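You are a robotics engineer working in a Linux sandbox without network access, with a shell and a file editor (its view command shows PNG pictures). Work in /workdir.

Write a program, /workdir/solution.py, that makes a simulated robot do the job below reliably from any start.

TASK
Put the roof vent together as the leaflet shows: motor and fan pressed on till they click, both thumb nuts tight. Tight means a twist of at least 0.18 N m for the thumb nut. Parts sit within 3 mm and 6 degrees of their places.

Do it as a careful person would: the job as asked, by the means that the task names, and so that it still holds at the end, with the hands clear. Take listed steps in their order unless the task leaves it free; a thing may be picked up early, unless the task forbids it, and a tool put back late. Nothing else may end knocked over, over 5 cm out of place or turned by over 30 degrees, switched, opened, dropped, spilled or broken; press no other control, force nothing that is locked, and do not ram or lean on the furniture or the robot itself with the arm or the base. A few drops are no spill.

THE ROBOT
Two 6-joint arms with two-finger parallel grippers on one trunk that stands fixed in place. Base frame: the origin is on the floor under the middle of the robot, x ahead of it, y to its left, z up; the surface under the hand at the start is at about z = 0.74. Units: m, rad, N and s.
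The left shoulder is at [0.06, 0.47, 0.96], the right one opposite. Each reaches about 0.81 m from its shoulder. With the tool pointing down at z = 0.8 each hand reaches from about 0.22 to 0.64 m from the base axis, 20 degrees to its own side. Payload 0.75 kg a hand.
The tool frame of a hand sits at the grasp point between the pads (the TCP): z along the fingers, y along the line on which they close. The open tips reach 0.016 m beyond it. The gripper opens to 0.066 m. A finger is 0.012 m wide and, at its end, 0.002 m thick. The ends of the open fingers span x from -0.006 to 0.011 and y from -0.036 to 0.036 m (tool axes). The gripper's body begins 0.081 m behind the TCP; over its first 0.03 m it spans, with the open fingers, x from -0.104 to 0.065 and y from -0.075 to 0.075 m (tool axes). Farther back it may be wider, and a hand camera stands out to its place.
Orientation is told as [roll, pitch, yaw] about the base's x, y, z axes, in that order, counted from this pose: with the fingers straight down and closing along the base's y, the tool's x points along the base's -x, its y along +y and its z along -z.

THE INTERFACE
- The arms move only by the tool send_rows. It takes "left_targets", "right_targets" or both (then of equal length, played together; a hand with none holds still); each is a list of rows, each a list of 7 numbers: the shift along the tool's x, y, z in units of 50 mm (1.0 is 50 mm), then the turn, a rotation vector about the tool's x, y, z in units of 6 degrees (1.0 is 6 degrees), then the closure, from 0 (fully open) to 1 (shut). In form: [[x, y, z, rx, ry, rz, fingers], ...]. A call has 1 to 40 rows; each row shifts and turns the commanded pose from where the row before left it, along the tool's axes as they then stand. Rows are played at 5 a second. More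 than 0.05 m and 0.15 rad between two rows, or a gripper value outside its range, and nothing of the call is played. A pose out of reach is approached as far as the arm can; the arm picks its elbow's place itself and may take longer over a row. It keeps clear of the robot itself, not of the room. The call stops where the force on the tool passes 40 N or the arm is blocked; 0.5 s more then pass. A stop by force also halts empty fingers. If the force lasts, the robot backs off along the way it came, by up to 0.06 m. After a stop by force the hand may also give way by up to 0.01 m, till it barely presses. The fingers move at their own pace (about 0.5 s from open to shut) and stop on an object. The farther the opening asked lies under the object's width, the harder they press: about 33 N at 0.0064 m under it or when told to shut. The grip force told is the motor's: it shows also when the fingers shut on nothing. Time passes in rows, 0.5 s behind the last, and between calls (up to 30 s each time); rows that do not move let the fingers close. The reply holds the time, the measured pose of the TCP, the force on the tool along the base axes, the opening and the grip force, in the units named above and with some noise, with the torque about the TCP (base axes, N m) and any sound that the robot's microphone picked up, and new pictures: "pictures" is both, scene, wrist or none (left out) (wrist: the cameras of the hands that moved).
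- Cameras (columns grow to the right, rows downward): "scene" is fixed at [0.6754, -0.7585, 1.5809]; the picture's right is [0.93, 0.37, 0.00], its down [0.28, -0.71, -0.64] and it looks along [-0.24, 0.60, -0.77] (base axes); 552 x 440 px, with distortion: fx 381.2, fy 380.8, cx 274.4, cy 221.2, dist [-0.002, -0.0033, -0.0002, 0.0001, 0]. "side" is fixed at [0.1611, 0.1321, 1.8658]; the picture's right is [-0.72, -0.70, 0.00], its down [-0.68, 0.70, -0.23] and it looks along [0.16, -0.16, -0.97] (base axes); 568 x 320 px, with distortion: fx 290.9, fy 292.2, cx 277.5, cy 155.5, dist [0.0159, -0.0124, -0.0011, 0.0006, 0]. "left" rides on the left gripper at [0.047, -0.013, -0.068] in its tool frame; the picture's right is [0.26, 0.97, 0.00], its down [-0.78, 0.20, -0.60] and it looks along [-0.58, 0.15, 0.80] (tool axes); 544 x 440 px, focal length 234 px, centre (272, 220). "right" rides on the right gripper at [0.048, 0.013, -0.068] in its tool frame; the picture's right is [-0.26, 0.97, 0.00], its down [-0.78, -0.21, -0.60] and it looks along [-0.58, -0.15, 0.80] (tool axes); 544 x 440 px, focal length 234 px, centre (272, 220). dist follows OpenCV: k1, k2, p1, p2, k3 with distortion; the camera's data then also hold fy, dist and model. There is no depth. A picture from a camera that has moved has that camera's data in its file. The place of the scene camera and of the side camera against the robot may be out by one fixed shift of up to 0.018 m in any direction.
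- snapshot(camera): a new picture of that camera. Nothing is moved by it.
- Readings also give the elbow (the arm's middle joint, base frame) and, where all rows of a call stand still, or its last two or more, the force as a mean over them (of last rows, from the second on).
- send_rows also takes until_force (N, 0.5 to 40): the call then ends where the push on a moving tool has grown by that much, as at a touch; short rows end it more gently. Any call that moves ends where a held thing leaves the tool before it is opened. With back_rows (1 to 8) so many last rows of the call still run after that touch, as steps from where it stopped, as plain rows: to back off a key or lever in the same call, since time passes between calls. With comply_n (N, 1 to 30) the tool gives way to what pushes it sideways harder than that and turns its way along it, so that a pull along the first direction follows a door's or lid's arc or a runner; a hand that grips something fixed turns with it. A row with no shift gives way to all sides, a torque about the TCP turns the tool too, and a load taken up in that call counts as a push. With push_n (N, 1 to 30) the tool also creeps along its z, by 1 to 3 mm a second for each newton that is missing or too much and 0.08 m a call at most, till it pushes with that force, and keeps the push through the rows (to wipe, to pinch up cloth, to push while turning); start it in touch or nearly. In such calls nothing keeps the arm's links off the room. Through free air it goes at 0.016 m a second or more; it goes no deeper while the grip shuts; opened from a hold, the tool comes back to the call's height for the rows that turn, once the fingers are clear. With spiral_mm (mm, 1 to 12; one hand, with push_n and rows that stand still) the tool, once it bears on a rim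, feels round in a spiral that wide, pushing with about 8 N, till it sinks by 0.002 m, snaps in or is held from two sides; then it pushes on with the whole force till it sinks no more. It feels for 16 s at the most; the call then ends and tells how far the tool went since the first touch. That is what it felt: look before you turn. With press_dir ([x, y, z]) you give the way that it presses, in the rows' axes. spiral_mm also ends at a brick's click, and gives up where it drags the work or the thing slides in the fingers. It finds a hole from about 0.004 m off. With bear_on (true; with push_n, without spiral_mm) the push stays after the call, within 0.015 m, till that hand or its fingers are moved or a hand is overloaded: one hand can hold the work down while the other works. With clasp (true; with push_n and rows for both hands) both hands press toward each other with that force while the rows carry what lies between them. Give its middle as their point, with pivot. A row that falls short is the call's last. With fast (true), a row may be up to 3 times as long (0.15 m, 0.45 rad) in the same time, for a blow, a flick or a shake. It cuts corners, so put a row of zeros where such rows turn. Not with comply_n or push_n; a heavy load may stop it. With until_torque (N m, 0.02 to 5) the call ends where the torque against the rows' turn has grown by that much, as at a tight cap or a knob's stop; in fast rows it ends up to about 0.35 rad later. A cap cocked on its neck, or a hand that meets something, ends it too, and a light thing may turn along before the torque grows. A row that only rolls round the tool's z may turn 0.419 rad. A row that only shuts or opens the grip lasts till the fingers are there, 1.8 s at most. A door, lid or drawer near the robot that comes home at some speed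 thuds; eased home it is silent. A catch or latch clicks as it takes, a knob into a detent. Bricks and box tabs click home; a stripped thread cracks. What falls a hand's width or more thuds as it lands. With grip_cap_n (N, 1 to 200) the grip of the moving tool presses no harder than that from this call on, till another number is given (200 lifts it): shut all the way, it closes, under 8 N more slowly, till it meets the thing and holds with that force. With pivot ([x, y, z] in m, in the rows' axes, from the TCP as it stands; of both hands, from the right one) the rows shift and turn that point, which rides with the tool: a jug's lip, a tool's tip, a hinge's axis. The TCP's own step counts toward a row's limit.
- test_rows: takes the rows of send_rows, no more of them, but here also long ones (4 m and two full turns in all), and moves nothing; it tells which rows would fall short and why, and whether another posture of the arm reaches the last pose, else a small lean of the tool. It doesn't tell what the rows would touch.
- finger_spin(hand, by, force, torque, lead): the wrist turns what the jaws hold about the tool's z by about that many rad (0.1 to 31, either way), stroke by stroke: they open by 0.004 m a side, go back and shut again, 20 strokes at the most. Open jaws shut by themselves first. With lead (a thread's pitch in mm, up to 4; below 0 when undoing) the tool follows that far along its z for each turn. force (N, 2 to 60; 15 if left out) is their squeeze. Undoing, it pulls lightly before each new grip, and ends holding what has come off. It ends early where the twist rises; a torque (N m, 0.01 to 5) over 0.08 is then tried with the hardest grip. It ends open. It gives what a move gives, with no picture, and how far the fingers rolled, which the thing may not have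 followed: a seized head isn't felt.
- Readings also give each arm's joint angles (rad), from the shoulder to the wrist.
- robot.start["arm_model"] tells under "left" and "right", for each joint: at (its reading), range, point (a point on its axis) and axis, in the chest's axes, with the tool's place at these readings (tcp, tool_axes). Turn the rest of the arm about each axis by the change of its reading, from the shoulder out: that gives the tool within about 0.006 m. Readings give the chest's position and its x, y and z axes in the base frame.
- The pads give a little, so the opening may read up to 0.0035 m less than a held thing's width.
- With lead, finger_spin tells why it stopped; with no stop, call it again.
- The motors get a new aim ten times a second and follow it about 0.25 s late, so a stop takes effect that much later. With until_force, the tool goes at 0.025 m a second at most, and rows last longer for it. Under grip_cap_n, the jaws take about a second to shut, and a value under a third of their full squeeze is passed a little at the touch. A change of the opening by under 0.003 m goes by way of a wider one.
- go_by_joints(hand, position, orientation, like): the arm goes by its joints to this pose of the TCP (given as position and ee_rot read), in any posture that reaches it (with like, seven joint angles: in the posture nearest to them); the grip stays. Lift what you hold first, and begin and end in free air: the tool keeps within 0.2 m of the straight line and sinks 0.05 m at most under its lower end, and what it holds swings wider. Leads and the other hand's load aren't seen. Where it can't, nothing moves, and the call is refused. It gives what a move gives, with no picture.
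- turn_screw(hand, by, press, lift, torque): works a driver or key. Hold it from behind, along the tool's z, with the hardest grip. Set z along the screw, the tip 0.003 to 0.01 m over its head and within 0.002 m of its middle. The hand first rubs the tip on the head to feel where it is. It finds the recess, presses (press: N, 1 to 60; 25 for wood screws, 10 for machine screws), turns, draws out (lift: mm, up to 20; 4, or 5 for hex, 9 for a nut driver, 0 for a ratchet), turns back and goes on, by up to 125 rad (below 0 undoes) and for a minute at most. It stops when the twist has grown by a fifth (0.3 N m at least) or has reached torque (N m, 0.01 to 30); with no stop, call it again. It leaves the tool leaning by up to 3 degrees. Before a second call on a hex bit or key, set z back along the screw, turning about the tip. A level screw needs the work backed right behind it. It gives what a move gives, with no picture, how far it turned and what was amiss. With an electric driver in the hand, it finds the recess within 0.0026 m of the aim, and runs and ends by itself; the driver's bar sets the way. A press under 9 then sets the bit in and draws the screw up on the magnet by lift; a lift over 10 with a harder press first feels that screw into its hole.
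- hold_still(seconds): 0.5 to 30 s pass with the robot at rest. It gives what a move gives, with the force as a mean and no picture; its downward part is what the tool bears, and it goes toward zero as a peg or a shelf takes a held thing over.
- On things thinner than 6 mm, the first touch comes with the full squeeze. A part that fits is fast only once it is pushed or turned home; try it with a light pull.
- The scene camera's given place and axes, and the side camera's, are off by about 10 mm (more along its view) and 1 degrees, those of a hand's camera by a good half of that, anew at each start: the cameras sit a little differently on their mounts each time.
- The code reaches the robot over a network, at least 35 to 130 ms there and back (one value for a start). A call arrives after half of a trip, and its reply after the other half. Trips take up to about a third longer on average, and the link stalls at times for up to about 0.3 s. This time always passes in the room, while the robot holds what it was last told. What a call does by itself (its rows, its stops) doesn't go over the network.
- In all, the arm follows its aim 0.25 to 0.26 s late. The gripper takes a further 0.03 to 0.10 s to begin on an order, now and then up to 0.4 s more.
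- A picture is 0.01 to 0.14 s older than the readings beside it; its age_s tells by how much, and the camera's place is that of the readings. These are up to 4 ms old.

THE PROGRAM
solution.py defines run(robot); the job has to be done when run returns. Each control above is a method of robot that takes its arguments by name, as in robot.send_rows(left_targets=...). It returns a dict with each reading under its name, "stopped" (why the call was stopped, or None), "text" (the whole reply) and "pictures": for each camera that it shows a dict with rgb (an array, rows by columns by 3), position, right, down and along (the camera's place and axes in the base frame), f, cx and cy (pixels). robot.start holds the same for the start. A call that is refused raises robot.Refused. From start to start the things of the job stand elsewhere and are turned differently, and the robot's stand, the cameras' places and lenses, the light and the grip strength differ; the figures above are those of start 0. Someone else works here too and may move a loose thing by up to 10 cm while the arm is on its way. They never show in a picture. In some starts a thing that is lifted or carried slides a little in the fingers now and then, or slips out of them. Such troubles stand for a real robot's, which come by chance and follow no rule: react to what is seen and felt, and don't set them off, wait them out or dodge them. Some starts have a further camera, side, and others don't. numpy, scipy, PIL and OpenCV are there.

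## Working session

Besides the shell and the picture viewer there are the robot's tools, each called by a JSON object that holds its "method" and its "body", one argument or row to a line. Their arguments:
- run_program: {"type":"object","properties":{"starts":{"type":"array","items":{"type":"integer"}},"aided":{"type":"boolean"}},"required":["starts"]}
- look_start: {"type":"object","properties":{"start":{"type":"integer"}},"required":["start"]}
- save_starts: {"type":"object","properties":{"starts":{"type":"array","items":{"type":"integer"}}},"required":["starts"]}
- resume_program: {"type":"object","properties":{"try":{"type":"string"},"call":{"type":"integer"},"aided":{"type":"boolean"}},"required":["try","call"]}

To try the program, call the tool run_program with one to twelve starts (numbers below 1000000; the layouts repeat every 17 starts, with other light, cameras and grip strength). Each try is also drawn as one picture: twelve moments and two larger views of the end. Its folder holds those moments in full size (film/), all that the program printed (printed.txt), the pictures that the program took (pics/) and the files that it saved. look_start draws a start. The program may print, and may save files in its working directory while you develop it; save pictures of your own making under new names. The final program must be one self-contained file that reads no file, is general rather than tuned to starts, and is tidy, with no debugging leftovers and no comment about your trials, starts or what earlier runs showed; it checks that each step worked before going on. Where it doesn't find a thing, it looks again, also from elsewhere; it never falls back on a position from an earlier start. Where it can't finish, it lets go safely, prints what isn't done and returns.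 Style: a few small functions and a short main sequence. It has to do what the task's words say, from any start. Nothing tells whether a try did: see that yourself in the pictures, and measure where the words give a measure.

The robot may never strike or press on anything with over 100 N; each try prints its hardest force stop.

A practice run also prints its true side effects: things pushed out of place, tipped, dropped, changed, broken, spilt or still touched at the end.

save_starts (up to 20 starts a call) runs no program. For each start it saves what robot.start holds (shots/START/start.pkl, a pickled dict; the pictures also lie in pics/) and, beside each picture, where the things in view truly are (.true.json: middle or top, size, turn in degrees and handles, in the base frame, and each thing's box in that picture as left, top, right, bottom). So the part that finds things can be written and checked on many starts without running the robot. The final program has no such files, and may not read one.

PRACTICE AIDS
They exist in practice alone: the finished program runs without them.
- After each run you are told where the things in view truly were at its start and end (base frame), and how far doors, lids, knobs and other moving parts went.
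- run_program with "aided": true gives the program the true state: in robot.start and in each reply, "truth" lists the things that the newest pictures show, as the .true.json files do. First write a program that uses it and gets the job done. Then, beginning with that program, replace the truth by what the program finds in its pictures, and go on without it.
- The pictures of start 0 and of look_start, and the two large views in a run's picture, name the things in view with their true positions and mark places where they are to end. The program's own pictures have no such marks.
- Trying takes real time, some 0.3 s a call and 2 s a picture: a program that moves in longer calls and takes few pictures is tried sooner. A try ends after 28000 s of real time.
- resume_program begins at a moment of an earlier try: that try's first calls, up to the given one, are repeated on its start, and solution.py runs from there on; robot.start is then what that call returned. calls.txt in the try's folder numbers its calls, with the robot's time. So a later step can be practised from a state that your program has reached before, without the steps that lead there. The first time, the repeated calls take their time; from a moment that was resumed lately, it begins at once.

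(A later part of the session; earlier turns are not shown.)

{"method": "run_program", "body": {
  "starts": [12,13,14,15,16,103,104,109,113,114,115,119],
  "aided": true
}}

```text
start 12: the program ran to its end; ended at 1779 s after 2263 calls; force stops 0; side effects: none; picture: runs/039_start12/film.png
truly, at the start (base frame, m): vent base middle [0.517, 0.182, 0.794], turned -178.0 degrees; fly screen middle [0.612, 0.391, 0.749], turned -90.0 degrees; vent dome middle [0.537, -0.092, 0.765], turned -167.0 degrees; spacer middle [0.376, 0.106, 0.76], turned -18.0 degrees; spacer middle [0.358, -0.268, 0.76], turned -129.0 degrees; fan motor middle [0.489, 0.365, 0.76], turned -39.0 degrees; fan middle [0.369, 0.368, 0.753], turned -93.0 degrees; thumb nut middle [0.312, 0.043, 0.747], turned -90.0 degrees; thumb nut middle [0.326, -0.027, 0.747], turned -94.0 degrees
truly, at the end (base frame, m): vent base middle [0.377, -0.008, 0.794], turned -121.0 degrees; fly screen middle [0.376, -0.008, 0.758], turned -92.0 degrees; vent dome middle [0.375, -0.009, 0.845], turned -121.0 degrees; spacer middle [0.419, 0.062, 0.81], turned 27.0 degrees; spacer middle [0.334, -0.079, 0.81], turned -94.0 degrees; fan motor middle [0.377, -0.008, 0.788], turned -92.0 degrees; fan middle [0.375, -0.01, 0.81], turned -132.0 degrees; thumb nut middle [0.419, 0.062, 0.848], turned 156.0 degrees; thumb nut middle [0.334, -0.078, 0.848], turned -105.0 degrees
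Trouble with the nut: the nut is not where it was
Trouble with the screen: injected
Trouble with the motor: injected
Trouble with the spacer: injected
Trouble with the spacer: injected
Trouble with the nut: injected
Trouble with the nut: injected
['tighten a nut', 'tighten a nut']

start 13: the program ran to its end; ended at 2600 s after 4733 calls; force stops 0; side effects: none; picture: runs/039_start13/film.png
truly, at the start (base frame, m): vent base middle [0.528, -0.044, 0.794], turned -176.0 degrees; fly screen middle [0.552, 0.225, 0.749], turned -89.0 degrees; vent dome middle [0.553, -0.355, 0.765], turned 135.0 degrees; spacer middle [0.279, -0.114, 0.76], turned -105.0 degrees; spacer middle [0.383, 0.08, 0.76], turned 27.0 degrees; fan motor middle [0.303, 0.125, 0.76], turned 53.0 degrees; fan middle [0.366, 0.292, 0.753], turned 59.0 degrees; thumb nut middle [0.299, -0.251, 0.747], turned -123.0 degrees; thumb nut middle [0.382, 0.025, 0.747], turned -91.0 degrees
truly, at the end (base frame, m): vent base middle [0.326, 0.011, 0.794], turned -117.0 degrees; fly screen middle [0.319, 0.164, 0.749], turned 68.0 degrees; vent dome middle [0.326, 0.012, 0.845], turned -116.0 degrees; spacer middle [0.29, -0.062, 0.81], turned 170.0 degrees; spacer middle [0.362, 0.084, 0.81], turned 25.0 degrees; fan motor middle [0.301, 0.034, 0.758], turned -41.0 degrees; fan middle [0.366, 0.292, 0.753], turned 59.0 degrees; thumb nut middle [0.357, 0.161, 0.747], turned 16.0 degrees
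Trouble with the screen: injected
Trouble with the motor: injected
Trouble with the motor: there is no way to move the motor
Trouble with the motor: there is no way to move the motor
Trouble with the motor: there is no way to move the motor
Trouble with the motor: there is no way to move the motor
Trouble with the motor: there is no way to move the motor
FAILED motor
Trouble with the spacer: injected
Trouble with the spacer: the hand did not get round the spacer
Trouble with the spacer: injected
Trouble with the nut: injected
Trouble with the nut: there is no way to move the nut
Trouble with the nut: there is no way to move the nut
Trouble with the nut: the nut is not where it was
Trouble with the nut: there is no way to move the nut
Trouble with the nut: there is no way to move the nut
FAILED nut
Trouble with the nut: the hand did not get round the nut
Trouble with the nut: the hand did not get round the nut
Trouble with the nut: the hand missed the nut
FAILED nut
['fit the motor', 'fit the fan', 'fit the nut', 'fit the nut', 'tighten a nut', 'tighten a nut']

start 14: the program ran to its end; ended at 2028 s after 3719 calls; force stops 0; side effects: none; picture: runs/039_start14/film.png
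truly, at the start (base frame, m): vent base middle [0.474, 0.048, 0.794], turned -93.0 degrees; fly screen middle [0.484, 0.297, 0.749], turned -110.0 degrees; vent dome middle [0.465, -0.242, 0.765], turned -80.0 degrees; spacer middle [0.405, 0.196, 0.76], turned -86.0 degrees; spacer middle [0.316, -0.26, 0.76], turned 153.0 degrees; fan motor middle [0.291, -0.101, 0.76], turned 55.0 degrees; fan middle [0.361, 0.457, 0.753], turned 22.0 degrees; thumb nut middle [0.225, 0.1, 0.747], turned 134.0 degrees; thumb nut middle [0.333, -0.01, 0.747], turned 80.0 degrees
truly, at the end (base frame, m): vent base middle [0.348, -0.009, 0.794], turned -81.0 degrees; fly screen middle [0.348, -0.008, 0.758], turned -88.0 degrees; vent dome middle [0.349, -0.007, 0.845], turned -81.0 degrees; spacer middle [0.336, 0.073, 0.81], turned -119.0 degrees; spacer middle [0.36, -0.09, 0.81], turned 114.0 degrees; fan motor middle [0.348, -0.009, 0.788], turned -103.0 degrees; fan middle [0.349, -0.01, 0.81], turned -35.0 degrees; thumb nut middle [0.287, 0.059, 0.842], turned -139.0 degrees; thumb nut middle [0.335, 0.072, 0.848], turned 86.0 degrees
Trouble with the screen: the screen is not where it was
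Trouble with the motor: injected
Trouble with the spacer: injected
Trouble with the spacer: injected
Trouble with the nut: injected
Trouble with the nut: there is no way to move the nut
Trouble with the nut: the nut is not where it was
Trouble with the nut: there is no way to move the nut
Trouble with the nut: there is no way to move the nut
Trouble with the nut: there is no way to move the nut
FAILED nut
['fit the nut', 'tighten a nut', 'tighten a nut']

start 15: the program ran to its end; ended at 1707 s after 2665 calls; force stops 0; side effects: none; picture: runs/039_start15/film.png
truly, at the start (base frame, m): vent base middle [0.438, -0.012, 0.794], turned 79.0 degrees; fly screen middle [0.564, 0.31, 0.749], turned 163.0 degrees; vent dome middle [0.465, -0.31, 0.765], turned -177.0 degrees; spacer middle [0.437, 0.141, 0.76], turned -160.0 degrees; spacer middle [0.286, -0.067, 0.76], turned -109.0 degrees; fan motor middle [0.376, 0.18, 0.76], turned 35.0 degrees; fan middle [0.326, 0.343, 0.753], turned -165.0 degrees; thumb nut middle [0.274, -0.13, 0.747], turned -147.0 degrees; thumb nut middle [0.315, -0.347, 0.747], turned 131.0 degrees
truly, at the end (base frame, m): vent base middle [0.381, 0.012, 0.794], turned 98.0 degrees; fly screen middle [0.38, 0.012, 0.758], turned 87.0 degrees; vent dome middle [0.382, 0.013, 0.845], turned -82.0 degrees; spacer middle [0.369, 0.094, 0.81], turned -95.0 degrees; spacer middle [0.392, -0.069, 0.81], turned 29.0 degrees; fan motor middle [0.381, 0.012, 0.788], turned 7.0 degrees; fan middle [0.379, 0.013, 0.81], turned 165.0 degrees; thumb nut middle [0.369, 0.094, 0.848], turned -159.0 degrees; thumb nut middle [0.384, -0.095, 0.752], turned 145.0 degrees
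Trouble with the screen: injected
Trouble with the motor: injected
Trouble with the spacer: the spacer is not where it was
Trouble with the spacer: injected
Trouble with the spacer: injected
Trouble with the dome: injected
Trouble with the nut: injected
Trouble with the nut: there is no way to move the nut
Trouble with the nut: there is no way to move the nut
Trouble with the nut: there is no way to move the nut
Trouble with the nut: there is no way to move the nut
Trouble with the nut: there is no way to move the nut
FAILED nut
['fit the nut', 'tighten a nut', 'tighten a nut']

start 16: the program ran to its end; ended at 1836 s after 1633 calls; force stops 0; side effects: rv spacer0 on the floor; picture: runs/039_start16/film.png
truly, at the start (base frame, m): vent base middle [0.518, -0.03, 0.794], turned -94.0 degrees; fly screen middle [0.52, 0.2, 0.749], turned -46.0 degrees; vent dome middle [0.661, -0.313, 0.765], turned 154.0 degrees; spacer middle [0.365, -0.032, 0.76], turned -107.0 degrees; spacer middle [0.346, -0.229, 0.76], turned -173.0 degrees; fan motor middle [0.322, 0.015, 0.76], turned 174.0 degrees; fan middle [0.552, 0.426, 0.753], turned -154.0 degrees; thumb nut middle [0.366, -0.123, 0.747], turned 157.0 degrees; thumb nut middle [0.401, -0.182, 0.747], turned -79.0 degrees
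truly, at the end (base frame, m): vent base middle [0.351, 0.015, 0.794], turned -101.0 degrees; fly screen middle [0.351, 0.015, 0.758], turned -72.0 degrees; vent dome middle [0.661, -0.313, 0.765], turned 154.0 degrees; spacer middle [0.172, -0.324, 0.01], turned -56.0 degrees; spacer middle [0.366, 0.096, 0.81], turned -120.0 degrees; fan motor middle [0.351, 0.015, 0.788], turned 47.0 degrees; fan middle [0.349, 0.016, 0.81], turned 153.0 degrees; thumb nut middle [0.299, -0.176, 0.747], turned -143.0 degrees; thumb nut middle [0.401, -0.182, 0.747], turned -79.0 degrees
Trouble with the screen: injected
Trouble with the motor: injected
Trouble with the fan: injected
Trouble with the spacer: injected
Trouble with the spacer: injected
Trouble with the spacer: the spacer is not where it was
Trouble with the spacer: the spacer is not where it was
Trouble with the spacer: the spacer is not where it was
Trouble with the spacer: there is no way to move the spacer
Trouble with the spacer: the spacer is not where it was
FAILED spacer
['fit the spacer', 'fit the dome', 'fit the nut', 'fit the nut', 'tighten a nut', 'tighten a nut']

start 103: the program ran to its end; ended at 1678 s after 1103 calls; force stops 0; side effects: rv spacer0 on the floor; picture: runs/039_start103/film.png
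truly, at the start (base frame, m): vent base middle [0.535, -0.027, 0.794], turned -95.0 degrees; fly screen middle [0.44, 0.182, 0.749], turned -76.0 degrees; vent dome middle [0.665, -0.328, 0.765], turned -177.0 degrees; spacer middle [0.367, 0.083, 0.76], turned 94.0 degrees; spacer middle [0.388, -0.025, 0.76], turned 114.0 degrees; fan motor middle [0.305, -0.019, 0.76], turned 104.0 degrees; fan middle [0.584, 0.406, 0.753], turned -134.0 degrees; thumb nut middle [0.44, -0.219, 0.747], turned 55.0 degrees; thumb nut middle [0.373, -0.461, 0.747], turned -139.0 degrees
truly, at the end (base frame, m): vent base middle [0.369, 0.004, 0.794], turned -86.0 degrees; fly screen middle [0.37, 0.004, 0.758], turned -171.0 degrees; vent dome middle [0.665, -0.328, 0.765], turned -177.0 degrees; spacer middle [0.785, 0.563, 0.01], turned -119.0 degrees; spacer middle [0.375, -0.078, 0.81], turned 167.0 degrees; fan motor middle [0.369, 0.004, 0.788], turned 101.0 degrees; fan middle [0.37, 0.003, 0.81], turned -87.0 degrees; thumb nut middle [0.44, -0.219, 0.747], turned 55.0 degrees; thumb nut middle [0.373, -0.461, 0.747], turned -139.0 degrees
Trouble with the fan: injected
Trouble with the spacer: injected
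Trouble with the spacer: injected
Trouble with the spacer: the spacer is not where it was
Trouble with the spacer: the spacer is not where it was
Trouble with the spacer: the spacer is not where it was
Trouble with the spacer: the spacer is not where it was
Trouble with the spacer: the spacer is not where it was
FAILED spacer
['fit the spacer', 'fit the dome', 'fit the nut', 'fit the nut', 'tighten a nut', 'tighten a nut']

start 104: the program ran to its end; ended at 1685 s after 2777 calls; force stops 0; side effects: none; picture: runs/039_start104/film.png
truly, at the start (base frame, m): vent base middle [0.474, 0.087, 0.794], turned 84.0 degrees; fly screen middle [0.496, 0.324, 0.749], turned -87.0 degrees; vent dome middle [0.544, -0.27, 0.765], turned 6.0 degrees; spacer middle [0.635, -0.077, 0.76], turned 35.0 degrees; spacer middle [0.339, -0.252, 0.76], turned -79.0 degrees; fan motor middle [0.273, 0.093, 0.76], turned -155.0 degrees; fan middle [0.345, 0.409, 0.753], turned -160.0 degrees; thumb nut middle [0.508, -0.069, 0.747], turned 5.0 degrees; thumb nut middle [0.343, -0.09, 0.747], turned 164.0 degrees
truly, at the end (base frame, m): vent base middle [0.343, -0.012, 0.794], turned 99.0 degrees; fly screen middle [0.343, -0.012, 0.758], turned -112.0 degrees; vent dome middle [0.343, -0.012, 0.845], turned 98.0 degrees; spacer middle [0.331, 0.069, 0.81], turned 89.0 degrees; spacer middle [0.355, -0.092, 0.81], turned -35.0 degrees; fan motor middle [0.343, -0.012, 0.788], turned 176.0 degrees; fan middle [0.341, -0.011, 0.81], turned 152.0 degrees; thumb nut middle [0.417, -0.002, 0.842], turned -1.0 degrees; thumb nut middle [0.355, -0.093, 0.848], turned -76.0 degrees
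Trouble with the motor: injected
Trouble with the spacer: injected
Trouble with the spacer: injected
Trouble with the dome: injected
Trouble with the nut: injected
Trouble with the nut: there is no way to move the nut
Trouble with the nut: there is no way to move the nut
Trouble with the nut: a pose is out of reach
Trouble with the nut: a pose is out of reach
Trouble with the nut: a pose is out of reach
FAILED nut
['fit the nut', 'tighten a nut', 'tighten a nut']

start 109: the program ran to its end; ended at 1287 s after 2406 calls; force stops 0; side effects: rv spacer0 on the floor; picture: runs/039_start109/film.png
truly, at the start (base frame, m): vent base middle [0.412, -0.005, 0.794], turned 93.0 degrees; fly screen middle [0.458, 0.279, 0.749], turned -171.0 degrees; vent dome middle [0.425, -0.25, 0.765], turned 97.0 degrees; spacer middle [0.552, 0.025, 0.76], turned 143.0 degrees; spacer middle [0.28, 0.043, 0.76], turned -25.0 degrees; fan motor middle [0.325, 0.177, 0.76], turned -152.0 degrees; fan middle [0.303, 0.366, 0.753], turned 143.0 degrees; thumb nut middle [0.318, -0.408, 0.747], turned -33.0 degrees; thumb nut middle [0.224, -0.214, 0.747], turned 95.0 degrees
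truly, at the end (base frame, m): vent base middle [0.374, -0.015, 0.794], turned 80.0 degrees; fly screen middle [0.374, -0.014, 0.758], turned -115.0 degrees; vent dome middle [0.452, -0.328, 0.765], turned 96.0 degrees; spacer middle [-1.03, -0.047, 0.01], turned -18.0 degrees; spacer middle [0.388, 0.066, 0.81], turned 13.0 degrees; fan motor middle [0.374, -0.015, 0.788], turned 126.0 degrees; fan middle [0.373, -0.013, 0.81], turned 110.0 degrees; thumb nut middle [0.318, -0.408, 0.747], turned -33.0 degrees; thumb nut middle [0.291, -0.16, 0.747], turned 136.0 degrees
Trouble with the motor: injected
Trouble with the spacer: injected
Trouble with the spacer: there is no way to move the spacer
Trouble with the spacer: there is no way to move the spacer
Trouble with the spacer: there is no way to move the spacer
Trouble with the spacer: there is no way to move the spacer
Trouble with the spacer: there is no way to move the spacer
FAILED spacer
Trouble with the spacer: injected
['fit the spacer', 'fit the dome', 'fit the nut', 'fit the nut', 'tighten a nut', 'tighten a nut']

start 113: the program ran to its end; ended at 2271 s after 4488 calls; force stops 0; side effects: none; picture: runs/039_start113/film.png
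truly, at the start (base frame, m): vent base middle [0.575, 0.073, 0.794], turned 12.0 degrees; fly screen middle [0.657, 0.317, 0.749], turned 57.0 degrees; vent dome middle [0.562, -0.259, 0.765], turned 112.0 degrees; spacer middle [0.304, -0.288, 0.76], turned 74.0 degrees; spacer middle [0.375, -0.047, 0.76], turned 119.0 degrees; fan motor middle [0.387, 0.039, 0.76], turned 59.0 degrees; fan middle [0.375, 0.263, 0.753], turned -98.0 degrees; thumb nut middle [0.421, -0.494, 0.747], turned -23.0 degrees; thumb nut middle [0.44, -0.082, 0.747], turned 142.0 degrees
truly, at the end (base frame, m): vent base middle [0.331, 0.024, 0.794], turned 58.0 degrees; fly screen middle [0.332, 0.024, 0.758], turned 87.0 degrees; vent dome middle [0.562, -0.259, 0.765], turned 112.0 degrees; spacer middle [0.287, -0.045, 0.81], turned 102.0 degrees; spacer middle [0.375, 0.093, 0.81], turned -59.0 degrees; fan motor middle [0.318, 0.067, 0.774], turned 24.0 degrees; fan middle [0.375, 0.263, 0.753], turned -98.0 degrees; thumb nut middle [0.421, -0.494, 0.747], turned -23.0 degrees; thumb nut middle [0.354, -0.254, 0.747], turned 137.0 degrees
Trouble with the motor: injected
Trouble with the motor: there is no way to move the motor
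Trouble with the motor: there is no way to move the motor
Trouble with the motor: there is no way to move the motor
Trouble with the motor: there is no way to move the motor
Trouble with the motor: there is no way to move the motor
FAILED motor
Trouble with the spacer: injected
Trouble with the spacer: injected
Trouble with the spacer: the spacer is not where it was
Trouble with the spacer: there is no way to move the spacer
Trouble with the spacer: the spacer is not where it was
Trouble with the spacer: the spacer is not where it was
Trouble with the spacer: the spacer is not where it was
FAILED spacer
['fit the motor', 'fit the fan', 'fit the spacer', 'fit the dome', 'fit the nut', 'fit the nut', 'tighten a nut', 'tighten a nut']

start 114: the program ran to its end; ended at 2019 s after 2079 calls; force stops 0; side effects: rv spacer0 on the floor; picture: runs/039_start114/film.png
truly, at the start (base frame, m): vent base middle [0.517, 0.182, 0.794], turned -178.0 degrees; fly screen middle [0.612, 0.391, 0.749], turned -90.0 degrees; vent dome middle [0.537, -0.092, 0.765], turned -167.0 degrees; spacer middle [0.376, 0.106, 0.76], turned -18.0 degrees; spacer middle [0.358, -0.268, 0.76], turned -129.0 degrees; fan motor middle [0.489, 0.365, 0.76], turned -39.0 degrees; fan middle [0.369, 0.368, 0.753], turned -93.0 degrees; thumb nut middle [0.312, 0.043, 0.747], turned -90.0 degrees; thumb nut middle [0.326, -0.027, 0.747], turned -94.0 degrees
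truly, at the end (base frame, m): vent base middle [0.329, -0.018, 0.794], turned 110.0 degrees; fly screen middle [0.329, -0.018, 0.758], turned 154.0 degrees; vent dome middle [0.55, -0.202, 0.765], turned 178.0 degrees; spacer middle [0.189, 0.297, 0.01], turned 58.0 degrees; spacer middle [0.302, 0.06, 0.81], turned 157.0 degrees; fan motor middle [0.329, -0.018, 0.788], turned -41.0 degrees; fan middle [0.328, -0.019, 0.81], turned -137.0 degrees; thumb nut middle [0.29, 0.219, 0.747], turned -79.0 degrees; thumb nut middle [0.307, -0.301, 0.747], turned -57.0 degrees
Trouble with the spacer: injected
Trouble with the spacer: the spacer is not where it was
Trouble with the spacer: the spacer is not where it was
Trouble with the spacer: the spacer is not where it was
Trouble with the spacer: the spacer is not where it was
Trouble with the spacer: the spacer is not where it was
FAILED spacer
Trouble with the spacer: injected
['fit the spacer', 'fit the dome', 'fit the nut', 'fit the nut', 'tighten a nut', 'tighten a nut']

start 115: the program ran to its end; ended at 1722 s after 2942 calls; force stops 0; side effects: none; picture: runs/039_start115/film.png
truly, at the start (base frame, m): vent base middle [0.528, -0.044, 0.794], turned -176.0 degrees; fly screen middle [0.552, 0.225, 0.749], turned -89.0 degrees; vent dome middle [0.553, -0.355, 0.765], turned 135.0 degrees; spacer middle [0.279, -0.114, 0.76], turned -105.0 degrees; spacer middle [0.383, 0.08, 0.76], turned 27.0 degrees; fan motor middle [0.303, 0.125, 0.76], turned 53.0 degrees; fan middle [0.366, 0.292, 0.753], turned 59.0 degrees; thumb nut middle [0.299, -0.251, 0.747], turned -123.0 degrees; thumb nut middle [0.382, 0.025, 0.747], turned -91.0 degrees
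truly, at the end (base frame, m): vent base middle [0.34, 0.016, 0.794], turned -106.0 degrees; fly screen middle [0.34, 0.015, 0.758], turned -75.0 degrees; vent dome middle [0.553, -0.355, 0.765], turned 135.0 degrees; spacer middle [0.317, -0.063, 0.81], turned 163.0 degrees; spacer middle [0.363, 0.095, 0.81], turned 27.0 degrees; fan motor middle [0.34, 0.016, 0.788], turned 98.0 degrees; fan middle [0.325, 0.044, 0.798], turned 35.0 degrees; thumb nut middle [0.299, -0.251, 0.747], turned -123.0 degrees; thumb nut middle [0.355, 0.165, 0.747], turned 9.0 degrees
Trouble with the motor: injected
Trouble with the fan: injected
Trouble with the fan: the fan is not where it was
Trouble with the fan: the fan is not where it was
Trouble with the fan: the fan is not where it was
Trouble with the fan: the fan is not where it was
Trouble with the fan: the fan is not where it was
FAILED fan
Trouble with the spacer: injected
Trouble with the spacer: injected
Trouble with the spacer: the spacer is not where it was
Trouble with the spacer: the spacer is not where it was
Trouble with the spacer: the spacer is not where it was
Trouble with the spacer: the spacer is not where it was
Trouble with the spacer: there is no way to move the spacer
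FAILED spacer
['fit the fan', 'fit the spacer', 'fit the dome', 'fit the nut', 'fit the nut', 'tighten a nut', 'tighten a nut']

start 119: the program ran to its end; ended at 1774 s after 1994 calls; force stops 0; side effects: none; picture: runs/039_start119/film.png
truly, at the start (base frame, m): vent base middle [0.505, 0.007, 0.794], turned -100.0 degrees; fly screen middle [0.498, 0.261, 0.749], turned 87.0 degrees; vent dome middle [0.492, -0.404, 0.765], turned -122.0 degrees; spacer middle [0.354, -0.146, 0.76], turned -21.0 degrees; spacer middle [0.302, -0.414, 0.76], turned -37.0 degrees; fan motor middle [0.372, 0.171, 0.76], turned -45.0 degrees; fan middle [0.343, 0.301, 0.753], turned 92.0 degrees; thumb nut middle [0.313, 0.023, 0.747], turned -31.0 degrees; thumb nut middle [0.299, -0.16, 0.747], turned 30.0 degrees
truly, at the end (base frame, m): vent base middle [0.344, -0.01, 0.794], turned -83.0 degrees; fly screen middle [0.345, -0.011, 0.758], turned 37.0 degrees; vent dome middle [0.344, -0.01, 0.845], turned -83.0 degrees; spacer middle [0.335, 0.071, 0.81], turned 48.0 degrees; spacer middle [0.354, -0.092, 0.81], turned 142.0 degrees; fan motor middle [0.344, -0.01, 0.788], turned -36.0 degrees; fan middle [0.345, -0.009, 0.81], turned 63.0 degrees; thumb nut middle [0.335, 0.071, 0.848], turned -73.0 degrees; thumb nut middle [0.354, -0.092, 0.848], turned 157.0 degrees
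Trouble with the nut: stopped in row 1 (left hand): the held thing left the tool; the commanded pose is now the measured one
Trouble with the screen: injected
Trouble with the screen: the screen is not where it was
Trouble with the fan: injected
Trouble with the spacer: injected
Trouble with the spacer: stopped in row 9 (right hand): the held thing left the tool; the commanded pose is now the measured one
Trouble with the spacer: injected
Trouble with the nut: injected
Trouble with the nut: injected
['tighten a nut', 'tighten a nut']
```

```bash
cd /workdir; python3 dev/inj.py 039 | cut -c1-150
```

```text
12 559 screen 122 136 | r151 z13 t4 | f S OK 
12 821 motor 124 137 | r85 z27 t0 | h.66 L S OK 
12 1169 spacer 39 44 | r320 z20 t0 r262 z20 t180 | f OK 
12 1314 spacer 43 85 | r172 z10 t90 r83 z70 t180 | h.71 L S S OK 
12 2038 nut 38 84 | r166 z7 t0 r202 z7 t0 | f OK 
12 2165 nut 104 111 | r82 z108 t0 r139 z7 t0 | f OK 
13 527 screen 120 132 | r156 z17 t158 | s.63 OK 
13 589 motor 65 63 | r30 z18 t90 | s.42 s.39 s.47 h.55 L !noway h.6 L !noway FAILED
13 1886 spacer 37 88 | r166 z10 t90 r200 z20 t0 | h.7 L S S OK 
13 3111 spacer 132 128 | r82 z70 t0 r80 z70 t0 | s.69 OK 
13 3251 nut 149 152 | r385 z-680 t74 r173 z7 t0 | s.32 s.23 s.32 h.53 h.45 h.48 L !noway h.49 FAILED
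14 514 motor 102 126 | r135 z18 t90 | h.55 L S S OK 
14 1709 spacer 36 68 | r212 z20 t0 r156 z10 t90 | h.71 L S S OK 
14 2610 spacer 136 133 | r81 z70 t0 r82 z70 t0 | s.69 OK 
14 2750 nut 140 148 | r91 z102 t180 r273 z7 t0 | h.59 h.56 L !noway h.67 L S !lost h.77 FAILED
15 203 screen 121 133 | r145 z13 t4 | f OK 
15 339 motor 39 76 | r182 z20 t0 | f OK 
15 566 spacer 134 147 | r189 z10 t90 r243 z20 t0 | s.44 s.52 s.49 h.69 L S S OK 
15 1218 spacer 147 144 | r82 z70 t0 r172 z10 t90 | s.48 s.45 s.52 h.68 L S S OK 
15 2029 dome 35 129 | r225 z25 t0 | f OK 
15 2259 nut 151 140 | r82 z108 t0 r107 z12 t157 | s.23 s.26 s.23 h.64 L !noway s s.3 s.24 FAILED
16 362 screen 64 104 | r150 z13 t4 | f OK 
16 500 motor 133 105 | r33 z39 t42 | h.56 L S OK 
16 772 fan 20 21 | r420 z13 t0 | f OK 
16 896 spacer 32 36 | r316 z20 t0 r189 z20 t0 | f OK 
16 1038 spacer 39 45 | r383 z-730 t90 r82 z70 t0 | h.37 h.35 h.52 h.37 !lost h.46 h.47 h.38 h.39 FAILED
103 560 fan 69 125 | r137 z17 t5 | f OK 
103 688 spacer 96 125 | r196 z20 t0 r138 z20 t0 | f OK 
103 826 spacer 24 29 | r696 z-730 t90 r82 z70 t0 | h.41 h.37 h.42 h.36 !lost h.38 h.42 h.34 h.36 FAILED
104 382 motor 95 106 | r166 z20 t0 | f OK 
104 596 spacer 145 140 | r299 z20 t0 r81 z70 t0 | s.69 OK 
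104 782 spacer 88 97 | r150 z10 t90 r81 z70 t0 | h.71 L S S OK 
104 1396 dome 29 34 | r254 z25 t0 | f OK 
104 1561 nut 115 119 | r73 z103 t2 r182 z7 t0 | h.43 h.56 h.5 L !noway h.65 L !noway !out_of_reach FAILED
109 405 motor 39 92 | r164 z20 t0 | f OK 
109 610 spacer 137 131 | r1404 z-730 t90 r266 z20 t0 | s.52 s.49 s.49 h.5 L !noway s.51 s.44 s.51 FAILED
109 1824 spacer 34 83 | r1404 z-730 t90 r160 z10 t90 | h.71 L S S OK 
113 699 motor 88 85 | r45 z35 t74 | s.46 s.56 s.55 h.55 L !noway s.48 s.53 s.57 FAILED
113 3518 spacer 91 91 | r311 z20 t0 r174 z10 t90 | h.7 L S S OK 
113 4112 spacer 144 142 | r81 z70 t0 r81 z70 t0 | h.5 h.56 h.53 h.41 !lost h.49 L !noway h.46 FAILED
114 855 spacer 146 143 | r344 z-730 t90 r251 z20 t0 | s.49 s.52 s.49 h.61 h.34 h.48 h.37 !lost h.5 FAILED
114 1163 spacer 19 25 | r344 z-730 t90 r171 z10 t90 | h.7 L S S S OK 
115 550 motor 32 38 | r160 z20 t0 | f OK 
115 685 fan 124 118 | r31 z58 t58 | h.45 !lost h.46 !lost h.45 !lost h.46 !lost h.44 FAILED
115 895 spacer 96 127 | r161 z20 t0 r183 z20 t0 | f OK 
115 1055 spacer 135 131 | r82 z70 t0 r82 z70 t0 | h.55 L S !lost h.54 L S !lost h.53 FAILED
119 94 nut REAL | r279 z7 t0 r265 z7 t0 | f S f f OK 
119 276 screen 21 45 | r247 z9 t0 | f !lost f OK 
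119 523 fan 98 95 | r1 z72 t0 | h.55 L OK 
119 654 spacer 88 126 | r207 z10 t90 r405 z20 t0 | h.64 L S !the_measured_one h.71 L S OK 
119 900 spacer REAL | r188 z10 t90 r405 z20 t0 | h.71 L S OK 
119 1200 spacer 127 136 | r81 z70 t0 r144 z10 t90 | s.46 s.46 s.5 h.69 L S S OK 
119 1763 nut 35 90 | r194 z7 t0 r259 z7 t0 | f OK 
119 1895 nut 85 93 | r82 z108 t0 r182 z7 t0 | f OK 
```

```bash
cd /workdir; ls; wc -l src/*.py; cat fin.sh mk.sh
```

```text
__pycache__
dev
fin.sh
final_036.py
mk.sh
pics
runs
shots
solution.py
src
src_031
src_033
src_035
src_036
src_old
start0
view
  354 src/a_model.py
  215 src/b_view.py
  189 src/c_arm.py
  649 src/d_job.py
   56 src/z_dev.py
 1463 total
#!/bin/bash
# the final program: no harness, no DEV lines
cd /workdir; cat src/a_model.py src/b_view.py src/c_arm.py src/d_job.py | sed -E "/# DEV$/d" > solution.py; python3 -m py_compile solution.py
#!/bin/bash
# mk.sh dev/xN.py : build an experiment
cd /workdir; cat src/a_model.py src/b_view.py src/c_arm.py src/d_job.py src/z_dev.py $1 > solution.py; python3 -m py_compile solution.py
```

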